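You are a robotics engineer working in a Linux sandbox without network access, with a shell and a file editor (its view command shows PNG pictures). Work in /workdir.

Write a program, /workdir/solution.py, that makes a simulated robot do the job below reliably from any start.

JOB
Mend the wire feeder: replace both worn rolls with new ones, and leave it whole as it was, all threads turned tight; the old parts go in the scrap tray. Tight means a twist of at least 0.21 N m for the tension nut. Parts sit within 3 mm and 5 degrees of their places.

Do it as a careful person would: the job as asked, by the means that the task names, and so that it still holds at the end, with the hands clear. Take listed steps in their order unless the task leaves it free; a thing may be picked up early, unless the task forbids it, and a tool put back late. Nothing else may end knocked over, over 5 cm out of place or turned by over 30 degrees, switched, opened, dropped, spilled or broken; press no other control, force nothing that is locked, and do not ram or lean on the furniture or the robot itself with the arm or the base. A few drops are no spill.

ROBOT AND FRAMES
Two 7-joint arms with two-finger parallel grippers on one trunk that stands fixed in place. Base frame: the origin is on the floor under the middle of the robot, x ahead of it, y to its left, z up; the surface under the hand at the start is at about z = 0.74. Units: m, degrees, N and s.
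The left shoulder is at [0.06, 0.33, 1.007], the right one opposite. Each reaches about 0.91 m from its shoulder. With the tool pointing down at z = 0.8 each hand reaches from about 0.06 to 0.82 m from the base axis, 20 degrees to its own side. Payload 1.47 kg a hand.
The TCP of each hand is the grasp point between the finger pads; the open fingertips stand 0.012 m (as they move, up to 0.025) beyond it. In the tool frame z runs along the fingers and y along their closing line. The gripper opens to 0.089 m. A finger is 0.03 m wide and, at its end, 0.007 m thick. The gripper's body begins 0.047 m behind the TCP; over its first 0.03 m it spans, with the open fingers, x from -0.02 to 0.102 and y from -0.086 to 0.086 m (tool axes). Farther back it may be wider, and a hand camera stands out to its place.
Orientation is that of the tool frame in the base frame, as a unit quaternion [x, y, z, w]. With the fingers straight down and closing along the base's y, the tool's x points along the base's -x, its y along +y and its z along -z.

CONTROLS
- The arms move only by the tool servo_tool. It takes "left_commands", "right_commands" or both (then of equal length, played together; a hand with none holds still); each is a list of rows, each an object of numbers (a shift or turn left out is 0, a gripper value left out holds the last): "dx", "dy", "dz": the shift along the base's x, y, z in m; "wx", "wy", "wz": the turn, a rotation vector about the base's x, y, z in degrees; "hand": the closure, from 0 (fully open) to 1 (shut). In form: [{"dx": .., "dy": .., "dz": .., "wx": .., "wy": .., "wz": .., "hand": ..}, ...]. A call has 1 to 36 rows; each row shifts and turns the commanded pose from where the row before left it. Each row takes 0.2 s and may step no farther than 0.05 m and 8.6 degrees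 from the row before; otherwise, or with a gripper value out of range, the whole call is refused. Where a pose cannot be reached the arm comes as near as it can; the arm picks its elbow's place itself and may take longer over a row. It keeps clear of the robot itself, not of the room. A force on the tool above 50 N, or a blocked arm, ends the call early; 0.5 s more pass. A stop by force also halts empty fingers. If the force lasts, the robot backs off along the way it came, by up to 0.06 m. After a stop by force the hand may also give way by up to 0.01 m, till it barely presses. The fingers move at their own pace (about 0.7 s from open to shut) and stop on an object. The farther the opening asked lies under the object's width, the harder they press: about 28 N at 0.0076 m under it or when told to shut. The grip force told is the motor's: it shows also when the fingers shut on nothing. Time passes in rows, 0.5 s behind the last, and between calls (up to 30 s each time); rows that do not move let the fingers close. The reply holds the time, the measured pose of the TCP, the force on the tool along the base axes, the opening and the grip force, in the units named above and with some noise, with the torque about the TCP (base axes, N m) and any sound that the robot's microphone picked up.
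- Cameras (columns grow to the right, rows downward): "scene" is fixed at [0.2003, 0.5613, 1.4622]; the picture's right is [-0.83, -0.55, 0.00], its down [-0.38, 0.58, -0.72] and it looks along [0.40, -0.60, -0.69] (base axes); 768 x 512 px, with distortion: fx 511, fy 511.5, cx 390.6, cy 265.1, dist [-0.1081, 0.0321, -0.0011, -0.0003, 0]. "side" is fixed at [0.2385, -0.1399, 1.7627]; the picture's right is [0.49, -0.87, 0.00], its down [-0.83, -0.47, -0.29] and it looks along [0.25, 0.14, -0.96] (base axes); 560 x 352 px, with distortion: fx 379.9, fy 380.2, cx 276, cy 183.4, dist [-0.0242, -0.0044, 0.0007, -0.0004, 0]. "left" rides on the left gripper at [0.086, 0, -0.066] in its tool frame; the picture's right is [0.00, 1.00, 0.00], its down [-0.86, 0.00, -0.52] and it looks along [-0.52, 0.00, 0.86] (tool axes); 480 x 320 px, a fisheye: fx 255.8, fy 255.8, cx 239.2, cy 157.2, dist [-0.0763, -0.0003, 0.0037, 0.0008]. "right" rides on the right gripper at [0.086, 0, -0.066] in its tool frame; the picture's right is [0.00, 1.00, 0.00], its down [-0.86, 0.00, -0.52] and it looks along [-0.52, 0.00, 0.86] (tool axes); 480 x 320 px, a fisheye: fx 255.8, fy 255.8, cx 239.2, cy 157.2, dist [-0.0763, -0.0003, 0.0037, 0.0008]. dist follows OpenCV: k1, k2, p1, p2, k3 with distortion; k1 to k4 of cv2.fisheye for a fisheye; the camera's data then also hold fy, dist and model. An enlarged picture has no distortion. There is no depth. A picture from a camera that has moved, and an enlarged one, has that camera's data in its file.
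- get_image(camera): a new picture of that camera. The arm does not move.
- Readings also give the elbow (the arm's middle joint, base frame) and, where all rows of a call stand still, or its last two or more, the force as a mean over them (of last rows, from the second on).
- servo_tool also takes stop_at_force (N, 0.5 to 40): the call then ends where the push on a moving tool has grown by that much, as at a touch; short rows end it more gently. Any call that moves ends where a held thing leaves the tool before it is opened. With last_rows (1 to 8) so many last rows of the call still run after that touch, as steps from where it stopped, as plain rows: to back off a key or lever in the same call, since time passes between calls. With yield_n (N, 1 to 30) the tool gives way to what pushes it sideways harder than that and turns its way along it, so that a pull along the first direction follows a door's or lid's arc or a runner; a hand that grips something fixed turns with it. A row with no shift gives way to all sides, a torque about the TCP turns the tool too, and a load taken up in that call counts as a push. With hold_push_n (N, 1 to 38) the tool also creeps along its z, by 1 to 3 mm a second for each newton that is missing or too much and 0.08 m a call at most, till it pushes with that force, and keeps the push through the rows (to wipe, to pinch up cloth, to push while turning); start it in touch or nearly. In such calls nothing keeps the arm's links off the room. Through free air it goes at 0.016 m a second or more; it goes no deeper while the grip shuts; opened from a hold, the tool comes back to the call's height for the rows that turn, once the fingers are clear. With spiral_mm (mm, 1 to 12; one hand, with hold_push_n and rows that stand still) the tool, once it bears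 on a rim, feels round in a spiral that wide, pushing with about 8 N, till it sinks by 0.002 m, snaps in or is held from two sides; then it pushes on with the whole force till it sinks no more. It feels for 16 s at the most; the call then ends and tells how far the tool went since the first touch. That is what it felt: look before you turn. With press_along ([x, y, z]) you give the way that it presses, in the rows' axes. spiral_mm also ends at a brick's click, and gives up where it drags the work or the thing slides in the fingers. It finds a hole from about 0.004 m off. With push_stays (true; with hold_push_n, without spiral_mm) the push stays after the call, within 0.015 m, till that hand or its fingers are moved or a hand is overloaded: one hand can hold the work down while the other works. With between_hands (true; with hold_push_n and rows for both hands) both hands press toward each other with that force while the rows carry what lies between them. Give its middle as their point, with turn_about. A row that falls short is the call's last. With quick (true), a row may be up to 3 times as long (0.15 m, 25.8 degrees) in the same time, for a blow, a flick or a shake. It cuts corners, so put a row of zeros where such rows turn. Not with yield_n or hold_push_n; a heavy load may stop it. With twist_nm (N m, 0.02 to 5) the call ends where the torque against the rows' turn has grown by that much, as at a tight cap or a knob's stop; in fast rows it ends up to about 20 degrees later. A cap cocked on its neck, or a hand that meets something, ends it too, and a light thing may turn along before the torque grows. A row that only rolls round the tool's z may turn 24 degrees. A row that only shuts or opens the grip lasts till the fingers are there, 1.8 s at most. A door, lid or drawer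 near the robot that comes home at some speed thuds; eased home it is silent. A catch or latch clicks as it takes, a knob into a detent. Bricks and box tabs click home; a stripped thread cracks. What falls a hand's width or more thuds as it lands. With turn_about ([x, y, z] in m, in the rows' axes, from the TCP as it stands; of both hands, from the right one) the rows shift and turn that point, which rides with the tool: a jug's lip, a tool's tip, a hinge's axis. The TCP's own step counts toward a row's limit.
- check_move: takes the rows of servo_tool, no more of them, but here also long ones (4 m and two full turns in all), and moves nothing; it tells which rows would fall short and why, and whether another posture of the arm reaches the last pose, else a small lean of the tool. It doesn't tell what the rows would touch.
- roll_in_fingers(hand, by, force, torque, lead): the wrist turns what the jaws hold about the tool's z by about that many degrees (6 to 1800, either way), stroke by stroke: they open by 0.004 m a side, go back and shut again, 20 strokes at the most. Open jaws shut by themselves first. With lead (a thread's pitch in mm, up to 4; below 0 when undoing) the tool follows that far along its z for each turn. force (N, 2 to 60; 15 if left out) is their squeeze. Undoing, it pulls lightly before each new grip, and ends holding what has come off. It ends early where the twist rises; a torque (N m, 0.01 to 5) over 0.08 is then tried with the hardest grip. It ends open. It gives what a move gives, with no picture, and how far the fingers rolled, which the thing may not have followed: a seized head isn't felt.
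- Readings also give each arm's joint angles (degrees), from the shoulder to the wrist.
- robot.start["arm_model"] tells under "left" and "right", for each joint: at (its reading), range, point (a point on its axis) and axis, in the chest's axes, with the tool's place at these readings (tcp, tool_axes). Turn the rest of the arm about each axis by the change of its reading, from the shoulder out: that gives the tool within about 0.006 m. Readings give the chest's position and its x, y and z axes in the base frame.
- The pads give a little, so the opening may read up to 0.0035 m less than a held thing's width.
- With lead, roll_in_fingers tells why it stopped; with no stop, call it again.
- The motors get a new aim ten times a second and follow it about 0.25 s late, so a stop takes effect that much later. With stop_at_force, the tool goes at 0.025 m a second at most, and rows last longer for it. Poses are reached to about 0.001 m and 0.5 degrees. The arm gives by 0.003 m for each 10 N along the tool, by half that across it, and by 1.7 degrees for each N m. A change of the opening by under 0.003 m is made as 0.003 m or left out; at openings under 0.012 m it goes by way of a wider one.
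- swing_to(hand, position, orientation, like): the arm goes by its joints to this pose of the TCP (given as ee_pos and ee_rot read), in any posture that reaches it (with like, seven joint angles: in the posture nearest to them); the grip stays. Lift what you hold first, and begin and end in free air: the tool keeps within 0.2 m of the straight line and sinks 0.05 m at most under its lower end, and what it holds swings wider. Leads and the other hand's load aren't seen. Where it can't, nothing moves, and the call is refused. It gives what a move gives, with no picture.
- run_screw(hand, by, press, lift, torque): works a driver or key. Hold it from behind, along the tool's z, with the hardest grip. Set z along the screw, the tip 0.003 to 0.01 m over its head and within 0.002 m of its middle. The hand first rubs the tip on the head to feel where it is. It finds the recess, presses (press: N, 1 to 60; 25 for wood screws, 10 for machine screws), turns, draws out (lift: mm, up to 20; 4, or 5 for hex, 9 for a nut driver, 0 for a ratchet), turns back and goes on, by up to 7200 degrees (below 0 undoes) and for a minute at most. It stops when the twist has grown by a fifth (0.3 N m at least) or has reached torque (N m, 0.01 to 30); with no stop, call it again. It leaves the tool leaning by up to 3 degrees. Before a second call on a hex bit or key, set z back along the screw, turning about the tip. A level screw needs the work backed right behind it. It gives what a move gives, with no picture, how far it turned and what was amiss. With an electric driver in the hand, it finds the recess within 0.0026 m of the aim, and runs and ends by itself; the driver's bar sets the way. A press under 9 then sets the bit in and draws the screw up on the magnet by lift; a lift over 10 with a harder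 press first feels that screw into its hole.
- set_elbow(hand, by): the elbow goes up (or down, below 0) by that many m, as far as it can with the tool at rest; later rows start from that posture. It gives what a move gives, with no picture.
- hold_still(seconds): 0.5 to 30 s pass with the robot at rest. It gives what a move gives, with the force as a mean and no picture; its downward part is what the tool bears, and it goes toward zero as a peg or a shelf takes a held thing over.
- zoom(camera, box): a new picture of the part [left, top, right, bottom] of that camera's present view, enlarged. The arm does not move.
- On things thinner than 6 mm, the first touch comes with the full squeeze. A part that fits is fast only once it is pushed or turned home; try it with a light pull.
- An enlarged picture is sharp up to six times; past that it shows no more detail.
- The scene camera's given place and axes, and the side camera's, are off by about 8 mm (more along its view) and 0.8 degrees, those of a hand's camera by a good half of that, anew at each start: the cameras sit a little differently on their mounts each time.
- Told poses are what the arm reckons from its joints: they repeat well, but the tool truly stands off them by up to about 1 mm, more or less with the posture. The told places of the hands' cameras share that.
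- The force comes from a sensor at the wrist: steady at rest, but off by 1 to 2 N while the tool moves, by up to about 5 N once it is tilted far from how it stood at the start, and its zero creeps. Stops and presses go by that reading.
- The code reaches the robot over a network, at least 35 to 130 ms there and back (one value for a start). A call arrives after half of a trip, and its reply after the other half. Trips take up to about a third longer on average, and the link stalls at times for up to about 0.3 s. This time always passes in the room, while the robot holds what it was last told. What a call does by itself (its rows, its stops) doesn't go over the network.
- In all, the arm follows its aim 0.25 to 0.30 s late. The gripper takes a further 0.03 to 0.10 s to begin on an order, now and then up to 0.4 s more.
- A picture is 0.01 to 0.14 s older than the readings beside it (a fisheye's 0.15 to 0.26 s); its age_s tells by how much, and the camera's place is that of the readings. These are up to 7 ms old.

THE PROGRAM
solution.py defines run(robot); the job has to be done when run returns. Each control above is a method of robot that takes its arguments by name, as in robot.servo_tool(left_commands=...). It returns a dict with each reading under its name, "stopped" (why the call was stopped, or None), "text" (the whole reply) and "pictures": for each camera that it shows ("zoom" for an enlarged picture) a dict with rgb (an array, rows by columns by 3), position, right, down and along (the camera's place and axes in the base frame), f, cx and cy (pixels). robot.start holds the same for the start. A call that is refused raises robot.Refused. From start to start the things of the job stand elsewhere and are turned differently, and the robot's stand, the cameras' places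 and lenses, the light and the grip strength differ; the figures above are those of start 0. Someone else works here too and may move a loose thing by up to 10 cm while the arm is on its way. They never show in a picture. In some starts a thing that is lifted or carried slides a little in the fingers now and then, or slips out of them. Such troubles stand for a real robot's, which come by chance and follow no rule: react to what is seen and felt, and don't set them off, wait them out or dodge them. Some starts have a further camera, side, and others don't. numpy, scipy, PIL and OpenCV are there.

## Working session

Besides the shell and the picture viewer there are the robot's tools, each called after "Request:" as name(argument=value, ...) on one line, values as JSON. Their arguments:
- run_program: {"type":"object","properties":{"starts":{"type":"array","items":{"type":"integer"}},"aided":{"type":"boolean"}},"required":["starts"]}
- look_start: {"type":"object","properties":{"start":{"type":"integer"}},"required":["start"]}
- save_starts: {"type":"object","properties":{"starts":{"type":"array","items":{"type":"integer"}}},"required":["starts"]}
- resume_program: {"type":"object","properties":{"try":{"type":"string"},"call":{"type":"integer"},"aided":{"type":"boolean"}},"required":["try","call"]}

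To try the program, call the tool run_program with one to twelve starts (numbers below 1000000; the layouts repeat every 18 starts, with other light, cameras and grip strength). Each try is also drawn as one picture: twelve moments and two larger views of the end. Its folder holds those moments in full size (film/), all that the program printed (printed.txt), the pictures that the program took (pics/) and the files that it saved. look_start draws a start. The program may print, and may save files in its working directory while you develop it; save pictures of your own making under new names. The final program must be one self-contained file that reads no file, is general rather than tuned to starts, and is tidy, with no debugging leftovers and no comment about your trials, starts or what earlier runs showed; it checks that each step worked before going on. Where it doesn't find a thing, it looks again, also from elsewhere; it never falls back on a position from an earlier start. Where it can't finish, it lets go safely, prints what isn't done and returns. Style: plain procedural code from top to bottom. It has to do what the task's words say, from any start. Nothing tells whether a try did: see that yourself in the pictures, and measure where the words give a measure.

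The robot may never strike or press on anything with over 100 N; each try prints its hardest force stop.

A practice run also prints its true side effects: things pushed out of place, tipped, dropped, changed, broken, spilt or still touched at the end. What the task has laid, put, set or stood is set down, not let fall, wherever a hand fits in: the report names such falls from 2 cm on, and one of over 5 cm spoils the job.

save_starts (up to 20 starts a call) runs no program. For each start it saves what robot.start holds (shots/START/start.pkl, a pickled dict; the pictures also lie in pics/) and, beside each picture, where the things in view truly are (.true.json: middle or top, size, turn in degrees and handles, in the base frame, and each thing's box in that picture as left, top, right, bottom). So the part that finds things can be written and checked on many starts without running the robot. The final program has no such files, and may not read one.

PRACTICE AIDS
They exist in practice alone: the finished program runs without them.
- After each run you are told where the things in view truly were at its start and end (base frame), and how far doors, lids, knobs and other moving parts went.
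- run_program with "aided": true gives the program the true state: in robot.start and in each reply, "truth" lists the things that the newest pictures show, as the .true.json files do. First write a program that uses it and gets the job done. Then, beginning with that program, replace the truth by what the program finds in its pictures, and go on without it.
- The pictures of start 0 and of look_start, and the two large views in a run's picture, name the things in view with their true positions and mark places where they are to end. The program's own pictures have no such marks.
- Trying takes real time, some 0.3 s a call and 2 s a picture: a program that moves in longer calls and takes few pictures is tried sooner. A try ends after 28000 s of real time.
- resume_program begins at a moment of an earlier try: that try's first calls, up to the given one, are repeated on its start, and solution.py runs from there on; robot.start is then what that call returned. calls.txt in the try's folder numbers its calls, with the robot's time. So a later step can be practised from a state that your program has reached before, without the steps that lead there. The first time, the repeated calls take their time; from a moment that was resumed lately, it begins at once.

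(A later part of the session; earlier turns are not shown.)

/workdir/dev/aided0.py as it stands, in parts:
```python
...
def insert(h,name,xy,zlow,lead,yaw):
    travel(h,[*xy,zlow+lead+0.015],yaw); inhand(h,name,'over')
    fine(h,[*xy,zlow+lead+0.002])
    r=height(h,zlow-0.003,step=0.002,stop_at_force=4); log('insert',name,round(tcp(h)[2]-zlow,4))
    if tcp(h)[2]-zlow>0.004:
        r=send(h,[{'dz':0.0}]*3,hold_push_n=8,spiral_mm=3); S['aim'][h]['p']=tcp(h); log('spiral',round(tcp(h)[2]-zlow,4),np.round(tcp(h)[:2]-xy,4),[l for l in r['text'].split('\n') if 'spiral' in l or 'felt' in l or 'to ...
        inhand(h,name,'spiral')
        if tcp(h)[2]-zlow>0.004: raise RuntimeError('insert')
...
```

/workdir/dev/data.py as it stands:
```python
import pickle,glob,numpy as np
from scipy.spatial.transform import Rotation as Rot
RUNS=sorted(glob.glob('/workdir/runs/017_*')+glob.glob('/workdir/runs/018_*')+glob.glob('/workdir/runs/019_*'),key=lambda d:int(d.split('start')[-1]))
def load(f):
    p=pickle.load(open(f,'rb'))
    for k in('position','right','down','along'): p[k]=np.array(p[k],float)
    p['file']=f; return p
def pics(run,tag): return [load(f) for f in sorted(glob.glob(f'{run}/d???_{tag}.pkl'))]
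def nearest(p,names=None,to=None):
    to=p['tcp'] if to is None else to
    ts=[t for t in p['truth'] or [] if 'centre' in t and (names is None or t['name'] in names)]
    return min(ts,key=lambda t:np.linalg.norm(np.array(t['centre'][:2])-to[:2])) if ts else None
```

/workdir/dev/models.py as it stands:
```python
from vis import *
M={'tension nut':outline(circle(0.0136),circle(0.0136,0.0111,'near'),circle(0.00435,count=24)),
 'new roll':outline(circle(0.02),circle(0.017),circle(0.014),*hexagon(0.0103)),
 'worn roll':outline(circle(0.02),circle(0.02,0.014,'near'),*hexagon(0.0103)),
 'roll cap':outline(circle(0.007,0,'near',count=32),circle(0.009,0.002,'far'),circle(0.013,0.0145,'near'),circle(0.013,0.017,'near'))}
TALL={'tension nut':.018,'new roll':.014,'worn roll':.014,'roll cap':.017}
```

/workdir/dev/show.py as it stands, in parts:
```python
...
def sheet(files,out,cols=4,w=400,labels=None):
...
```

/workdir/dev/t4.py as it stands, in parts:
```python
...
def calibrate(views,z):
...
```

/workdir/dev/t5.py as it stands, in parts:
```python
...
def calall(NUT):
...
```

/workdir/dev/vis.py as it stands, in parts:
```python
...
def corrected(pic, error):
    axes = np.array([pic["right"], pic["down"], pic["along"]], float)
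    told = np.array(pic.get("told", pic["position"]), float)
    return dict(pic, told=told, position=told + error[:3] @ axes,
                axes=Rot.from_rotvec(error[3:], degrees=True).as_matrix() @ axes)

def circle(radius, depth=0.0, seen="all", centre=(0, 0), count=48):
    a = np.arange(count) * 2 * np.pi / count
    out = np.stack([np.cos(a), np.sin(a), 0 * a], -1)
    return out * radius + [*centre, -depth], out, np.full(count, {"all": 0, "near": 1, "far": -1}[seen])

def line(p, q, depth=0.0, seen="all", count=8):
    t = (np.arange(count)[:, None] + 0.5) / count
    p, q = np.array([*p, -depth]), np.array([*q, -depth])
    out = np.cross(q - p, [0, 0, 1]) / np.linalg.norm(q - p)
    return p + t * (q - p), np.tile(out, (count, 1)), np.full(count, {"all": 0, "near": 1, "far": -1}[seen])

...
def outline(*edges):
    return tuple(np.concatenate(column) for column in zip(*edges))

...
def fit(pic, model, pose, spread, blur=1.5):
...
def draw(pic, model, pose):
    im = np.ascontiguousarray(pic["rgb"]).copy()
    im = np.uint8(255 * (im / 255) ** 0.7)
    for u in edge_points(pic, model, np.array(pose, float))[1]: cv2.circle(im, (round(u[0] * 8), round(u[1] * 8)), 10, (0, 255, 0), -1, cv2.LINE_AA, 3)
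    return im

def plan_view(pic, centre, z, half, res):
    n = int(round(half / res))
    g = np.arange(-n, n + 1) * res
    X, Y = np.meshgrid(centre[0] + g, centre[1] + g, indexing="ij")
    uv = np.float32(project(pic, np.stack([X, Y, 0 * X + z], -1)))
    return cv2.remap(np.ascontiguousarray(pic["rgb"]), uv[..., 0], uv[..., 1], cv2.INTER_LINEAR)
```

View /workdir/pics/a.png

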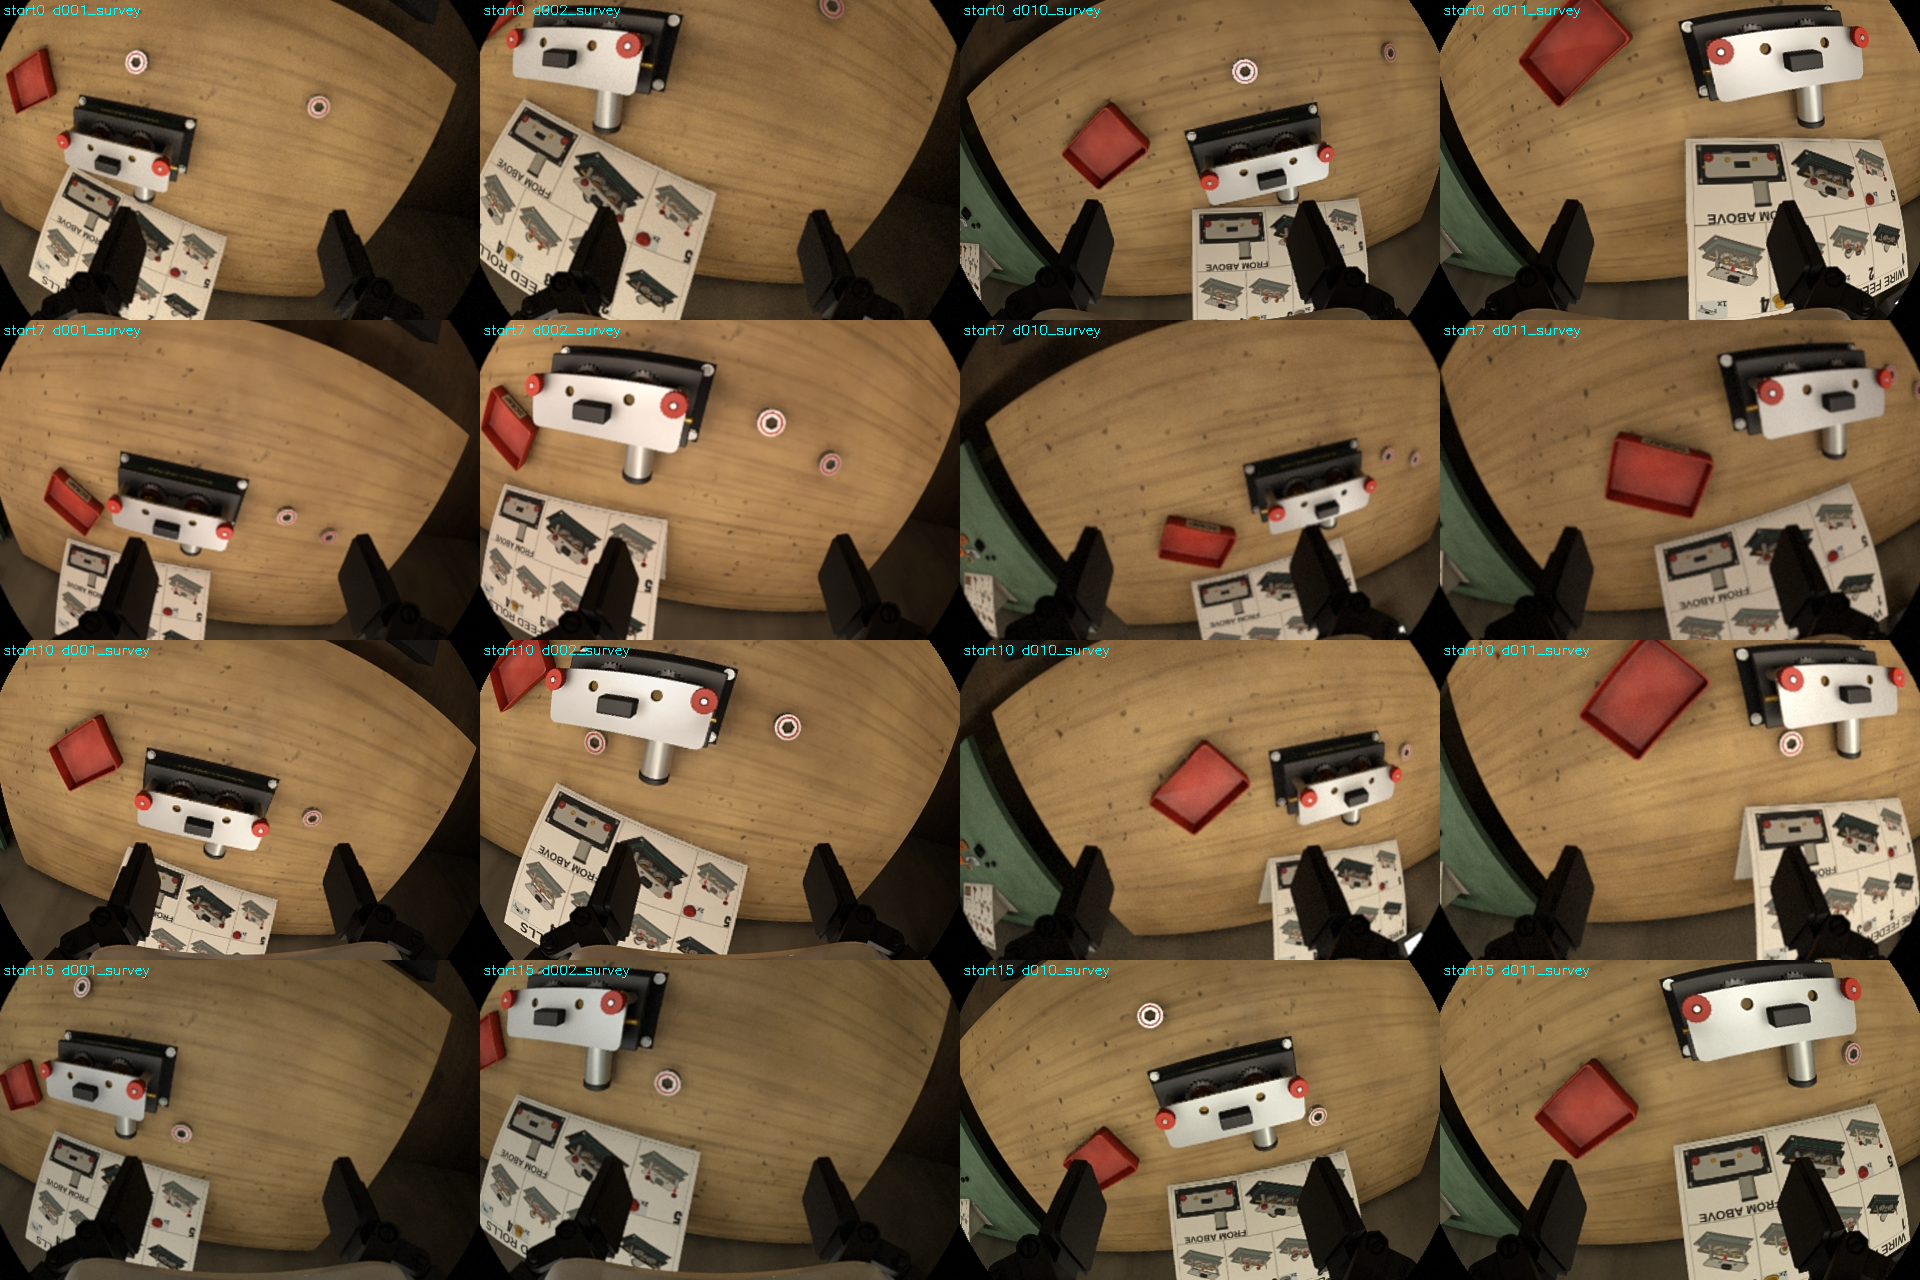

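```bash
cd /workdir && cat > dev/t8.py <<'EOF'
import sys; sys.path.insert(0,'/workdir/dev')
from data import *
from models import *
from t5 import calibrate
np.set_printoptions(suppress=True,linewidth=200,precision=2)
for r in RUNS[:6]:
    for h in ('left','right'):
        A=[];b=[];P=[]
        for p in pics(r,'*'):
            if p['hand']!=h: continue
            R=Rot.from_quat(p['quat']).as_matrix(); A.append(np.c_[R,np.eye(3)]); b.append((p['position']-p['tcp'])*1000); P.append(p['tcp'])
        A=np.vstack(A); b=np.concatenate(b)
        x=np.linalg.lstsq(np.vstack([A,0.01*np.eye(6)]),np.r_[b,0.01*np.array([86,0,-66,0,0,0])],rcond=None)[0]
        res=(b-A@x).reshape(-1,3)
        # nut by calibrated camera
        out=[]
        for mode in(0,1):
            views=[]
            for p in pics(r,'calib'):
                if p['hand']!=h: continue
                if mode: p['position']=p['tcp']+Rot.from_quat(p['quat']).apply([.086,0,-.066])
                p=corrected(p,np.zeros(6))
                pose,q=fit(p,M['tension nut'],[*p['tcp'][:2],0.853,0,0,0],[.004,.004,.005,0,0,0],blur=2)
                views.append((p,pose[:3]))
            v,rs=calibrate(views,0.853); t=nearest(p,['tension nut'])
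            out.append(((v[:2]-t['centre'][:2])*1000,np.sqrt((rs**2).mean(0))))
        print(r[-8:],h,x,'res',res.std(0),'| nut err cam',out[0][0],out[0][1],'tcp',out[1][0],out[1][1])
EOF
python dev/t8.py
```

```text
7_start0 left [ 86.45   0.08 -61.2   -0.45   0.14   6.18] res [0.16 0.18 0.17] | nut err cam [ -1.   184.81] [0.11 0.09 0.31] tcp [ -0.38 184.62] [0.17 0.11 0.22]
7_start0 right [ 86.46  -0.02 -65.75  -0.09   1.11   0.1 ] res [0.17 0.16 0.16] | nut err cam [0.11 1.24] [0.12 0.1  0.25] tcp [0.19 0.24] [0.16 0.15 0.32]
7_start1 left [ 86.46  -0.02 -66.19   0.33  -0.04   0.81] res [0.17 0.16 0.16] | nut err cam [  0.39 184.34] [0.08 0.04 0.2 ] tcp [  0.16 184.31] [0.14 0.14 0.22]
7_start1 right [ 86.43  -0.03 -59.54   0.26  -0.73   6.44] res [0.16 0.17 0.16] | nut err cam [ 0.01 -1.63] [0.07 0.08 0.33] tcp [-0.32 -0.82] [0.18 0.08 0.29]
8_start2 left [ 86.42  -0.11 -51.26   0.46  -0.    16.02] res [0.16 0.13 0.11] | nut err cam [  0.38 184.39] [0.05 0.08 0.23] tcp [ -0.14 184.4 ] [0.16 0.08 0.26]
8_start2 right [ 86.41   0.05 -65.99   0.24  -1.02  -0.08] res [0.14 0.16 0.15] | nut err cam [-0.16 -0.99] [0.12 0.12 0.25] tcp [-0.38  0.08] [0.04 0.05 0.26]
8_start3 left [ 86.44  -0.01 -66.47  -0.21  -0.32   0.84] res [0.15 0.15 0.15] | nut err cam [ -0.2  183.61] [0.04 0.05 0.21] tcp [  0.07 184.03] [0.07 0.1  0.2 ]
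8_start3 right [ 86.44  -0.05 -64.06  -0.95   0.3    1.82] res [0.15 0.14 0.16] | nut err cam [-1.46  0.21] [0.07 0.09 0.26] tcp [-0.48 -0.09] [0.11 0.08 0.25]
8_start4 left [ 86.38  -0.04 -66.67   0.15  -0.33   0.45] res [0.13 0.23 0.16] | nut err cam [  0.7  183.88] [0.03 0.11 0.22] tcp [  0.45 184.18] [0.2  0.09 0.36]
8_start4 right [ 86.48  -0.07 -64.86  -0.63  -0.46   1.03] res [0.18 0.1  0.12] | nut err cam [-0.91 -1.19] [0.16 0.09 0.32] tcp [-0.25 -0.74] [0.07 0.03 0.35]
8_start5 left [ 86.43   0.01 -66.61   0.09   0.29   0.45] res [0.14 0.12 0.17] | nut err cam [ -0.16 185.5 ] [0.09 0.11 0.35] tcp [ -0.2  185.18] [0.09 0.06 0.3 ]
8_start5 right [ 86.49   0.04 -51.4    0.81   0.21  14.54] res [0.16 0.12 0.14] | nut err cam [0.75 0.58] [0.13 0.08 0.16] tcp [0.07 0.34] [0.12 0.14 0.17]
```

```bash
cd /workdir
python - <<'EOF'
import sys; sys.path.insert(0,'/workdir/dev')
from data import *; from show import sheet
fs=[]
for r in (RUNS[3],RUNS[14]):
    b=pics(r,'bridge_look'); g=pics(r,'bridge_gripped'); h=pics(r,'bridge_held'); o=pics(r,'over_held'); t=pics(r,'tray')
    fs+=[x['file'] for x in (b[0],g[0],h[-1],t[1],o[0],o[2],o[5],b[-1])]
ims=[np.uint8(255*(load(f)['rgb']/255)**0.7) for f in fs]
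sheet(ims,'/workdir/pics/a.png',4,480,labels=[f[-22:] for f in fs])
import pickle
st=pickle.load(open('/workdir/shots/0/start.pkl','rb')); print(st['arm_model']['left'])
for r in RUNS:
    for l in open(r+'/printed.txt'):
        if 'LOST' in l or 'STOP' in l: print(r[-7:],l[:330].strip())
EOF
```

```text
{'at': [29.66, -1.3, 3.13, 105.42, 0.12, 76.02, -147.24], 'range': [[-175.0, 175.0], [-116.0, 118.0], [-175.0, 175.0], [-3.0, 181.0], [-175.0, 175.0], [-95.0, 178.0], [-175.0, 175.0]], 'point': [[0.06, 0.33, 0.0], [0.06, 0.33, 0.0], [0.0542, 0.3333, 0.2929], [0.0984, 0.3049, 0.2941], [0.3935, 0.1147, 0.2857], [0.3935, 0.1147, 0.2857], [0.4571, 0.0737, 0.1885]], 'axis': [[0.0, 0.0, -1.0], [0.4949, 0.8689, 0.0], [0.0197, -0.0112, -0.9997], [0.5416, 0.8406, 0.0012], [-0.8154, 0.525, 0.244], [0.5412, 0.8409, -0.0008], [0.0026, -0.0007, 1.0]], 'slides': [False, False, False, False, False, False, False], 'tcp': [0.4567, 0.0738, 0.0387], 'tool_axes': [[-1.0, 0.0002, 0.0026], [0.0002, 1.0, 0.0007], [-0.0026, 0.0007, -1.0]]}
_start4 405 LOST pressure bridge [('pressure bridge', [0.333, 0.0, 0.775], 0)]
_start9 403 LOST pressure bridge [('pressure bridge', [0.581, 0.05, 0.821], 0)]
start12 STOP 694 stopped in row 3 (left hand): the held thing left the tool; the commanded pose is now the measured one [] [ 5.612e-01 -1.000e-04  7.974e-01] 0.0148
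start12 703 LOST new roll [('new roll', [0.563, 0.001, 0.747], 0), ('new roll', [0.666, 0.04, 0.801], 0)]
start17 STOP 608 stopped in row 3 (right hand): the held thing left the tool; the commanded pose is now the measured one [] [0.4401 0.0966 0.7872] 0.0
start17 616 LOST new roll [('new roll', [0.565, -0.01, 0.801], 0), ('new roll', [0.44, 0.096, 0.747], 0)]
```

View /workdir/pics/a.png

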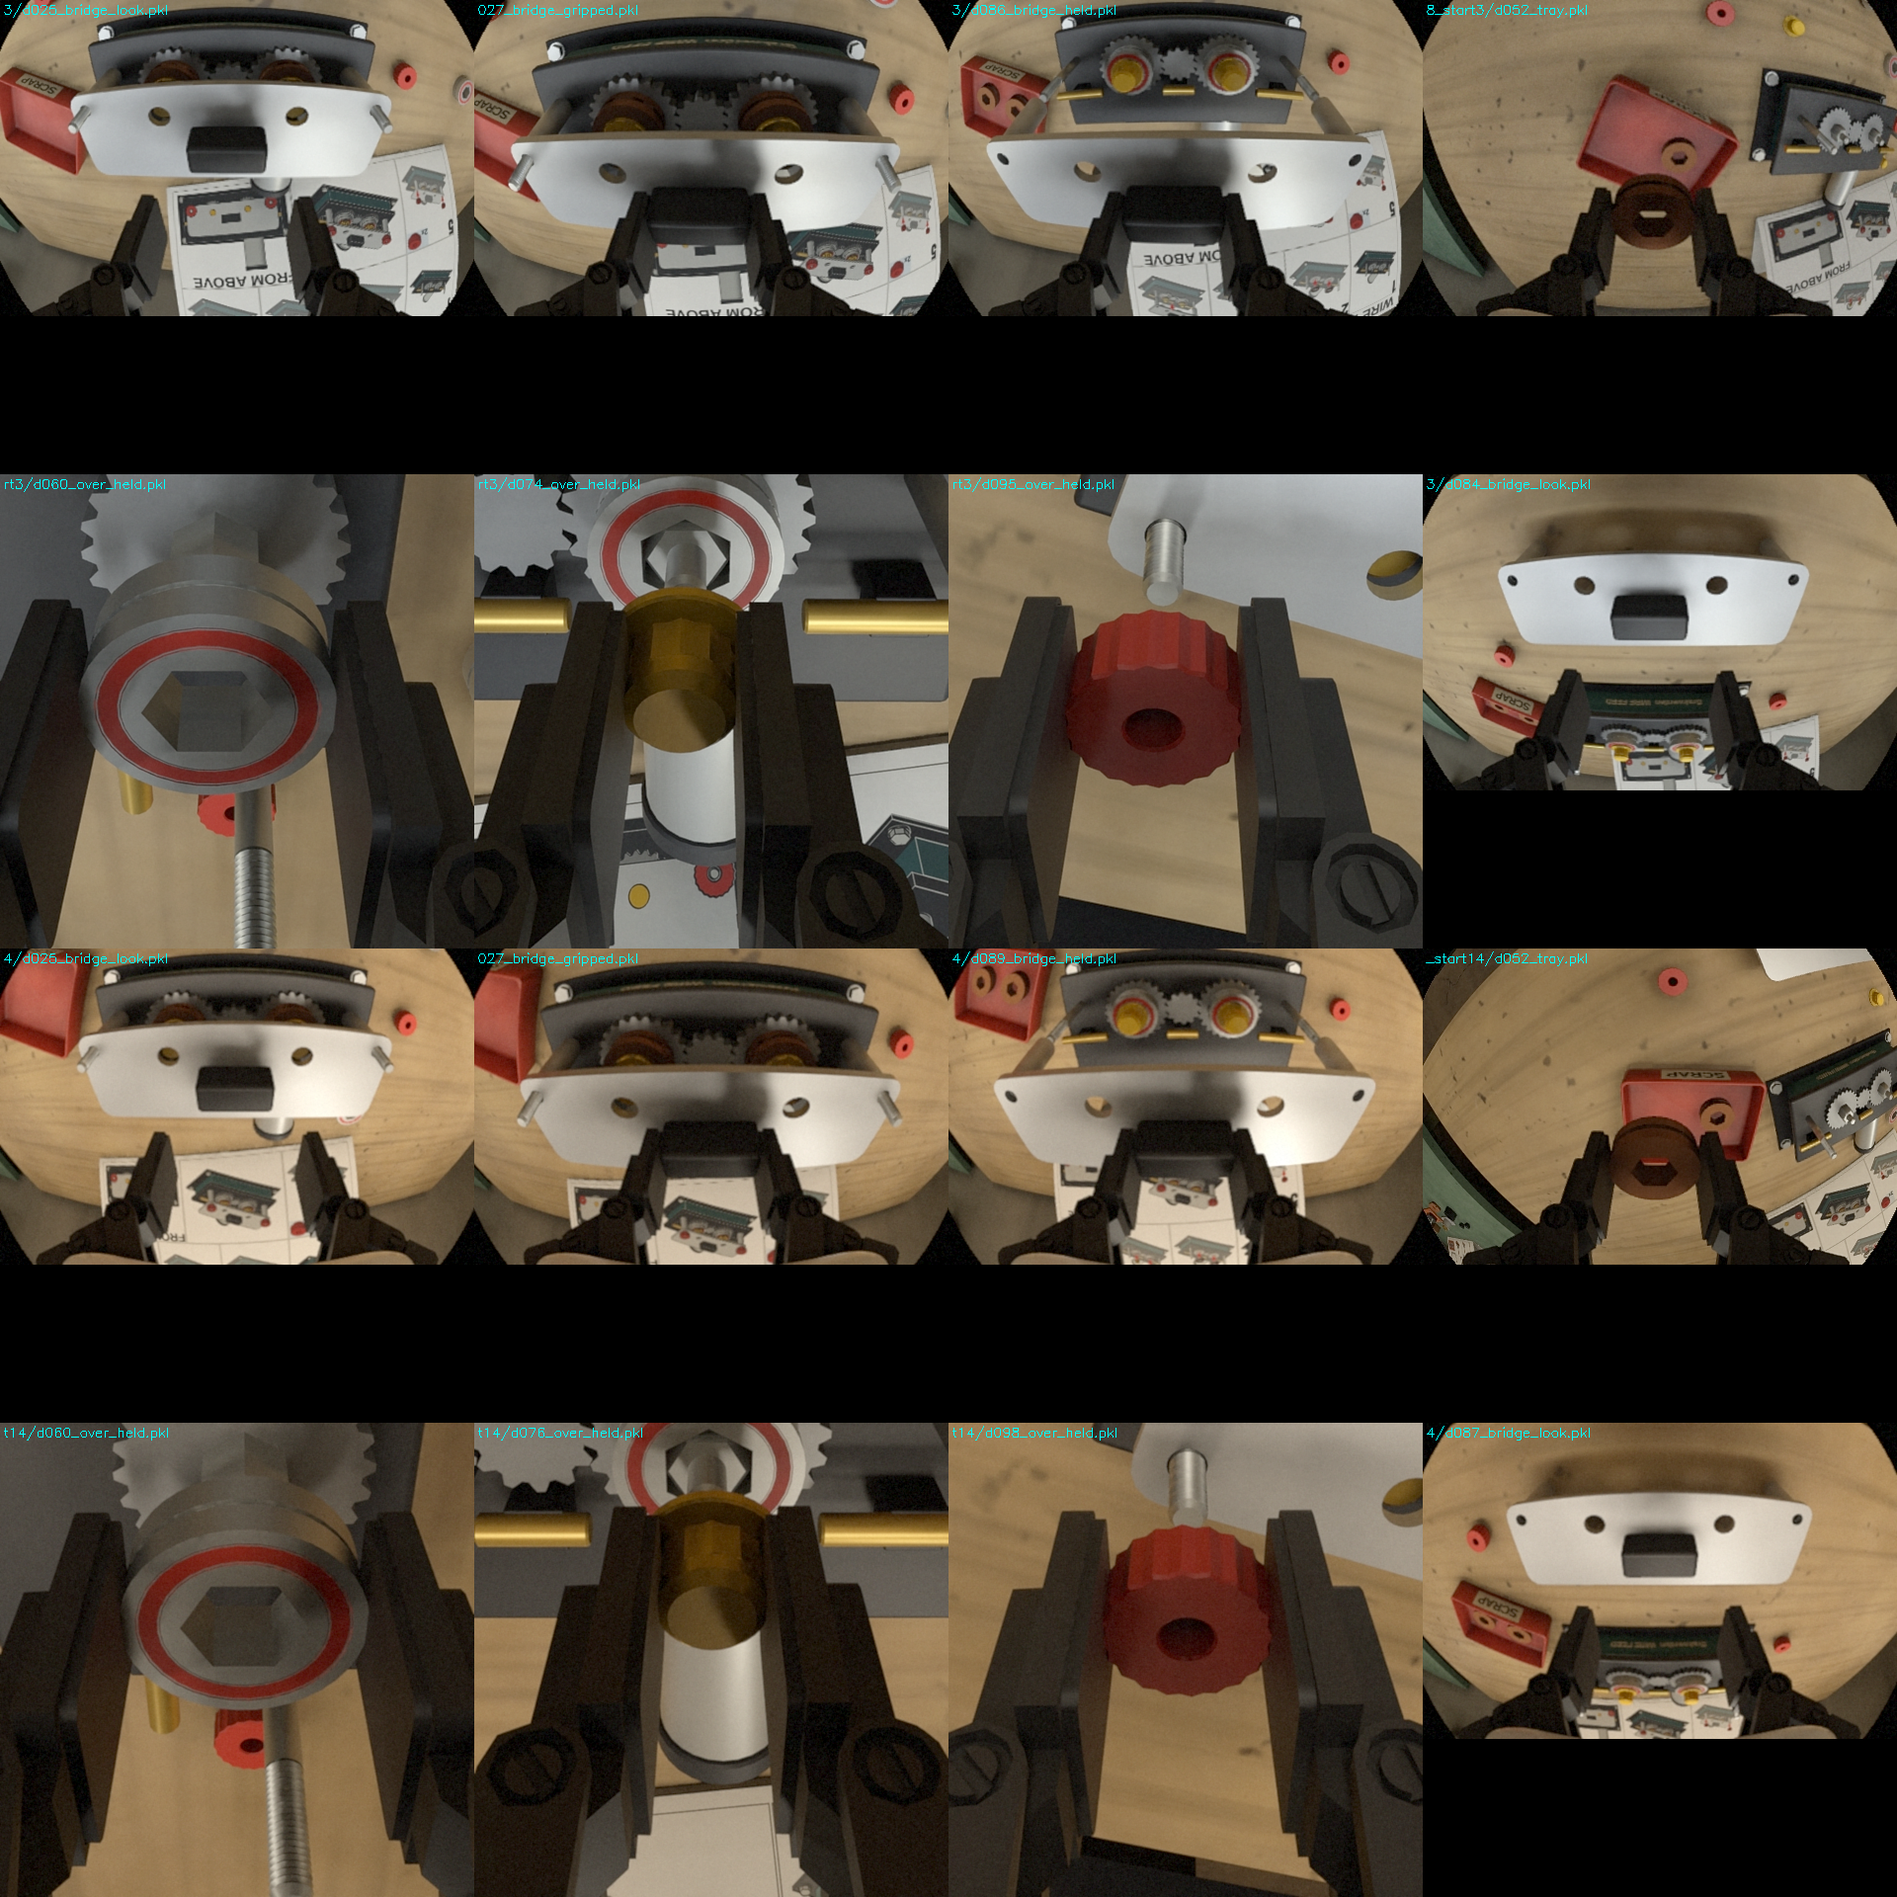

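```bash
cd /workdir && cat > dev/recal.py <<'EOF'
import sys; sys.path.insert(0,'/workdir/dev')
import data
from data import *
from models import *
_load=data.load
def load2(f):
    p=_load(f); p['position']=p['tcp']+Rot.from_quat(p['quat']).apply([.0865,0,-.066]); return p
data.load=load2
if __name__=='__main__':
    from t5 import calall
    pickle.dump(calall(M['tension nut']),open('/workdir/dev/cal.pkl','wb'))
cal=pickle.load(open('/workdir/dev/cal.pkl','rb'))
def cpics(r,tag): return [corrected(p,cal[r,p['hand']]) for p in pics(r,tag)]
EOF
python dev/recal.py; python - <<'EOF'
import sys; sys.path.insert(0,'/workdir/dev')
from recal import *; from show import sheet
ims=[]
r=RUNS[3]
def grid(im,step):
    im=np.uint8(255*(im/255)**0.7)
    for k in range(0,im.shape[0],step): im[k,::4]=(0,255,255); im[::4,k]=(0,255,255)
    return im
p=cpics(r,'bridge_look')[-1]; t=nearest(p,['pressure bridge']); ims.append(grid(plan_view(p,t['centre'],0.789,0.12,0.0003125),32)[234:534]); 
ims.append(grid(plan_view(p,t['centre'],0.811,0.12,0.0003125),32)[234:534])
F=nearest(cpics(r,'front')[0],['pressure bridge'])['centre']
p=cpics(r,'bridge_held')[-1]; ims.append(grid(plan_view(p,F,0.786,0.12,0.0003125),32)[130:634]); 
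p=cpics(r,'survey')[3]; t=nearest(p,['scrap tray']); im=plan_view(p,t['centre'],0.775,0.12,0.0003125)
im=cv2.warpAffine(im,cv2.getRotationMatrix2D((384,384),-t['yaw']-90,1),(769,769)); ims.append(grid(im,32)[130:634]); print(t)
cv2.imwrite('/workdir/pics/a.png',np.vstack([np.hstack(ims[:2]),np.hstack(ims[2:])])[...,::-1])
EOF
```

```text
mean [ 0.64  0.89 -1.09  0.09 -0.05 -0.01] sd [2.72 2.05 4.59 0.3  0.23 0.13] q 0.678 [-0.08  0.23  0.01 -0.16  0.02 -0.09] [0.12 0.11 0.28]
{'name': 'scrap tray', 'centre': [0.609, -0.242, 0.757], 'size': [0.15, 0.11, 0.035], 'yaw': -117.0, 'tilt': 0, 'foot_top_z': [0.74, 0.775]}
```

View /workdir/pics/a.png

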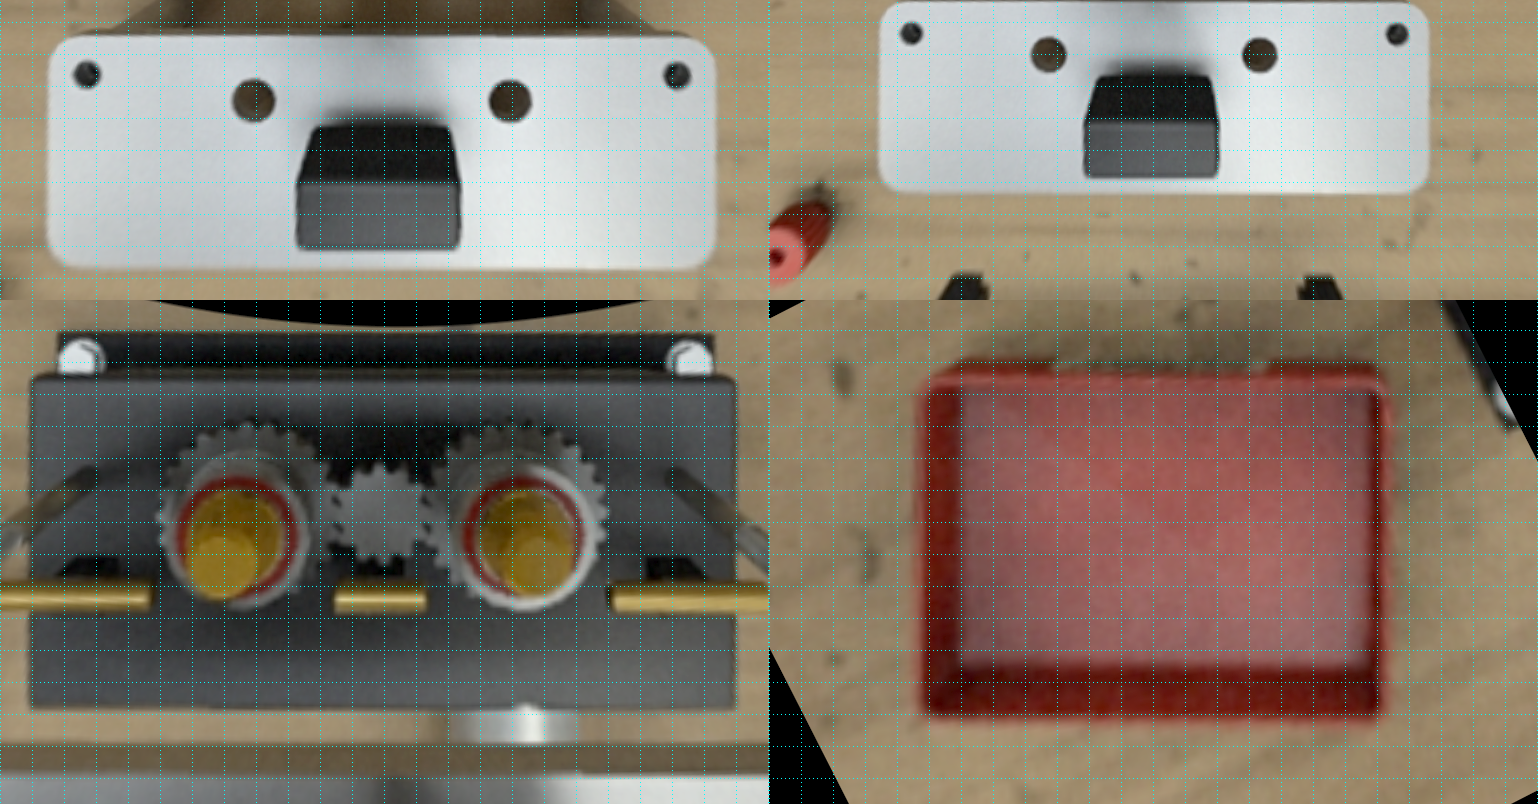

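```bash
cd /workdir && cat >> dev/models.py <<'EOF'
def rectangle(a,b,corner,depth=0.0,seen='all'):
    c=np.array([(-a,-b),(a,-b),(a,b),(-a,b),(-a,-b)])
    out=[]
    for p,q in zip(c,c[1:]):
        L=np.linalg.norm(q-p); u=(q-p)/L*corner
        out.append(line(p+u,q-u,depth,seen,count=round(L/0.005)))
    return out
M['pressure bridge']=outline(*rectangle(.036,.104,.01),*[circle(r,centre=(x,s*y),count=16) for r,x,y in((.00675,-.016,.04),(.0044,-.024,.092)) for s in(1,-1)])
M['scrap tray']=outline(*rectangle(.055,.075,.008))
TALL['pressure bridge']=.049
EOF
cat > dev/t9.py <<'EOF'
import sys; sys.path.insert(0,'/workdir/dev')
from recal import *; from show import sheet
np.set_printoptions(suppress=True,linewidth=200,precision=2)
TOP={'tension nut':.0105,'new roll':.0135,'worn roll':.0135,'roll cap':.0125}
res={}
for r in RUNS:
    for tag in('look','around','gripped_held'):
        for p in cpics(r,tag):
            t=nearest(p,list(TOP)+[]) 
            if p['gap']<0.01: continue
            name=t['name']
            if tag=='gripped_held': name='roll cap' if p['gap']<.022 else 'tension nut' if p['gap']<.03 else nearest(p,['new roll','worn roll'])['name']; t=nearest(p,[name])
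            if np.linalg.norm(t['centre'][:2]-p['tcp'][:2])>.004: continue
            z=t['foot_top_z'][1]; R=Rot.from_quat(p['quat']); hexed=name.endswith('roll')
            a,Q=fit(p,M[name],[*p['tcp'][:2],z,t['yaw']+90,0,0],[.002,.002,.002,4*hexed,0,0],blur=2)
            b,Q2=fit(p,M[name],[*p['tcp'][:2],z,t['yaw']+90,0,0],[.002,.002,0,4*hexed,0,0],blur=2)
            res.setdefault((name,tag),[]).append([*(R.inv().apply(a[:3]-[*p['tcp'][:2],z])*1000),Q,*(R.inv().apply(b[:3]-[*p['tcp'][:2],z])*1000)[:2],Q2])
for k in sorted(res): v=np.array(res[k]); print(k,len(v),'mean',v.mean(0),'sd',v.std(0),'minQ',v[:,3].min().round(2))
EOF
python dev/t9.py
```

```text
('new roll', 'around') 31 mean [-0.29  0.05 -0.23  1.   -0.3   0.05  1.  ] sd [0.51 0.57 0.36 0.   0.35 0.57 0.01] minQ 0.98
('new roll', 'gripped_held') 31 mean [-0.38 -0.01 -0.16  0.98 -0.32 -0.01  0.98] sd [0.53 0.18 0.37 0.01 0.39 0.18 0.02] minQ 0.94
('new roll', 'look') 31 mean [-0.34  0.1  -0.22  1.   -0.35  0.1   1.  ] sd [0.51 0.67 0.37 0.   0.39 0.67 0.  ] minQ 1.0
('roll cap', 'around') 25 mean [-0.8  -0.08  0.32  0.73 -0.38 -0.08  0.72] sd [0.81 0.34 0.52 0.03 0.38 0.33 0.03] minQ 0.67
('roll cap', 'gripped_held') 61 mean [-1.33 -0.04  0.41  0.65 -0.61 -0.04  0.64] sd [0.73 0.18 0.45 0.06 0.42 0.17 0.06] minQ 0.34
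('roll cap', 'look') 26 mean [-0.09  0.05 -0.19  0.72 -0.25  0.13  0.72] sd [1.08 0.7  0.68 0.13 0.36 1.03 0.11] minQ 0.09
('tension nut', 'around') 23 mean [ 0.04 -0.06  0.    0.8   0.1  -0.05  0.81] sd [0.52 0.49 0.32 0.07 0.31 0.49 0.07] minQ 0.65
('tension nut', 'gripped_held') 23 mean [-0.41 -0.04  0.46  0.66  0.12 -0.05  0.64] sd [0.91 0.19 0.58 0.09 0.36 0.19 0.09] minQ 0.51
('tension nut', 'look') 23 mean [-0.05 -0.06 -0.01  0.91 -0.03 -0.06  0.9 ] sd [0.43 0.53 0.34 0.04 0.34 0.53 0.05] minQ 0.78
('worn roll', 'around') 3 mean [-0.34 -0.49 -0.28  0.97 -0.4  -0.5   0.97] sd [0.62 0.72 0.07 0.02 0.42 0.73 0.02] minQ 0.94
('worn roll', 'gripped_held') 38 mean [-0.31 -0.04 -0.24  0.8  -0.32 -0.05  0.8 ] sd [0.46 0.16 0.23 0.08 0.32 0.16 0.08] minQ 0.66
('worn roll', 'look') 3 mean [-0.38 -0.61 -0.12  0.98 -0.33 -0.62  0.98] sd [0.71 0.9  0.22 0.   0.53 0.9  0.01] minQ 0.97
```

```bash
cd /workdir && cat > dev/t10.py <<'EOF'
import sys,time; sys.path.insert(0,'/workdir/dev')
from recal import *; from show import sheet
np.set_printoptions(suppress=True,linewidth=200,precision=2)
name='pressure bridge'; ims=[]
for r in RUNS[:14]:
    out=[]
    for p in cpics(r,'bridge_[gh]*'):
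        t=nearest(p,[name]); R=Rot.from_quat(p['quat']); yaw=R.as_euler('ZYX',degrees=True)[0]; yaw=np.degrees(np.arctan2(-R.apply([0,1,0])[0],R.apply([0,1,0])[1]))
        if p['gap']<0.01: continue
        t0=time.time()
        a,Q=fit(p,M[name],[*p['tcp'][:2],p['tcp'][2]-.0305,yaw,0,0],[.002,.002,.002,1,1,2],blur=1)
        out.append('%s %s Q%.2f'%(p['tag'][7],np.r_[(a[:3]-p['tcp']+[0,0,.0305])*1000,a[3]-yaw,a[4:]],Q)); ims.append(draw(p,M[name],a))
    print(r[-7:],round(time.time()-t0,2),' | '.join(out[i] for i in (0,1,-2,-1) if i<len(out)))
sheet(ims[:6],'/workdir/pics/a.png',3,480)
EOF
python dev/t10.py
```

```text
_start0 0.36 g [ 0.04 -0.03 -0.19 -0.26 -0.16 -0.15] Q0.73 | h [-0.16 -0.05 -0.24 -0.2  -0.15  0.08] Q0.86 | g [ 0.31 -0.11 -0.27 -0.29 -0.07  0.07] Q0.87 | h [ 0.36 -0.19 -0.31 -0.28 -0.07  0.03] Q0.88
_start1 0.4 g [-0.14 -0.23  0.45 -0.18 -0.02 -0.16] Q0.78 | h [-0.19 -0.25  0.67 -0.19 -0.02 -0.26] Q0.87 | g [ 0.32 -0.24  0.29 -0.1  -0.09 -0.05] Q0.86 | h [ 0.37 -0.21  0.36 -0.09  0.01 -0.06] Q0.88
_start2 0.4 g [-0.07 -0.28  0.15  0.51 -0.08 -0.11] Q0.76 | h [-0.16 -0.25  0.37  0.53 -0.13 -0.02] Q0.84 | h [-0.16 -0.25  0.37  0.53 -0.13 -0.02] Q0.84 | h [-0.21 -0.24  0.2   0.54 -0.14  0.13] Q0.87
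_start3 0.39 g [ 0.27 -0.31  0.65 -0.18  0.04 -0.4 ] Q0.72 | h [ 0.13 -0.3   0.84 -0.1   0.07 -0.22] Q0.82 | g [ 0. -0.  0. -0. -0.  0.] Q0.70 | h [ 0. -0.  0. -0.  0.  0.] Q0.68
_start4 0.28 g [ 1.12 -0.3   0.34  0.23 -0.24 -0.05] Q0.76 | h [ 1.03 -0.17  0.59  0.31 -0.19  0.06] Q0.88 | g [ 1.12 -0.3   0.34  0.23 -0.24 -0.05] Q0.76 | h [ 1.03 -0.17  0.59  0.31 -0.19  0.06] Q0.88
_start5 0.4 g [ 0.07  0.19  0.42 -0.46 -0.04 -0.08] Q0.69 | h [ 0. -0.  0.  0.  0.  0.] Q0.54 | h [ 0. -0.  0.  0.  0.  0.] Q0.54 | h [-0.05  0.22  0.57 -0.42 -0.08  0.07] Q0.85
_start6 0.36 g [ 0.61 -0.21 -0.13  0.25  0.08 -0.11] Q0.74 | h [ 0. -0.  0.  0.  0.  0.] Q0.57 | h [ 0. -0.  0.  0.  0.  0.] Q0.57 | h [ 0. -0.  0.  0.  0.  0.] Q0.70
_start7 0.42 g [ 0.43 -0.16  0.18  0.03  0.05 -0.35] Q0.73 | h [ 0.38 -0.25  0.35  0.01  0.11 -0.27] Q0.84 | g [ 0.05 -0.21  0.38 -0.01  0.04 -0.26] Q0.89 | h [ 0.11 -0.17  0.47  0.09  0.15 -0.32] Q0.82
_start8 0.28 g [ 0.17 -0.46  0.29  0.68 -0.31 -0.13] Q0.78 | h [-0.05 -0.47  0.32  0.78 -0.31 -0.04] Q0.86 | g [-0.28 -0.35  0.51  0.84 -0.25 -0.02] Q0.86 | h [-0.34 -0.61  0.5   0.79 -0.33  0.02] Q0.88Traceback (most recent call last):
  File "/workdir/dev/t10.py", line 13, in <module>
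    print(r[-7:],round(time.time()-t0,2),' | '.join(out[i] for i in (0,1,-2,-1) if i<len(out)))
                                         ~~~~~~~~~~^^^^^^^^^^^^^^^^^^^^^^^^^^^^^^^^^^^^^^^^^^^
  File "/workdir/dev/t10.py", line 13, in <genexpr>
    print(r[-7:],round(time.time()-t0,2),' | '.join(out[i] for i in (0,1,-2,-1) if i<len(out)))
                                                    ~~~^^^
IndexError: list index out of range
```

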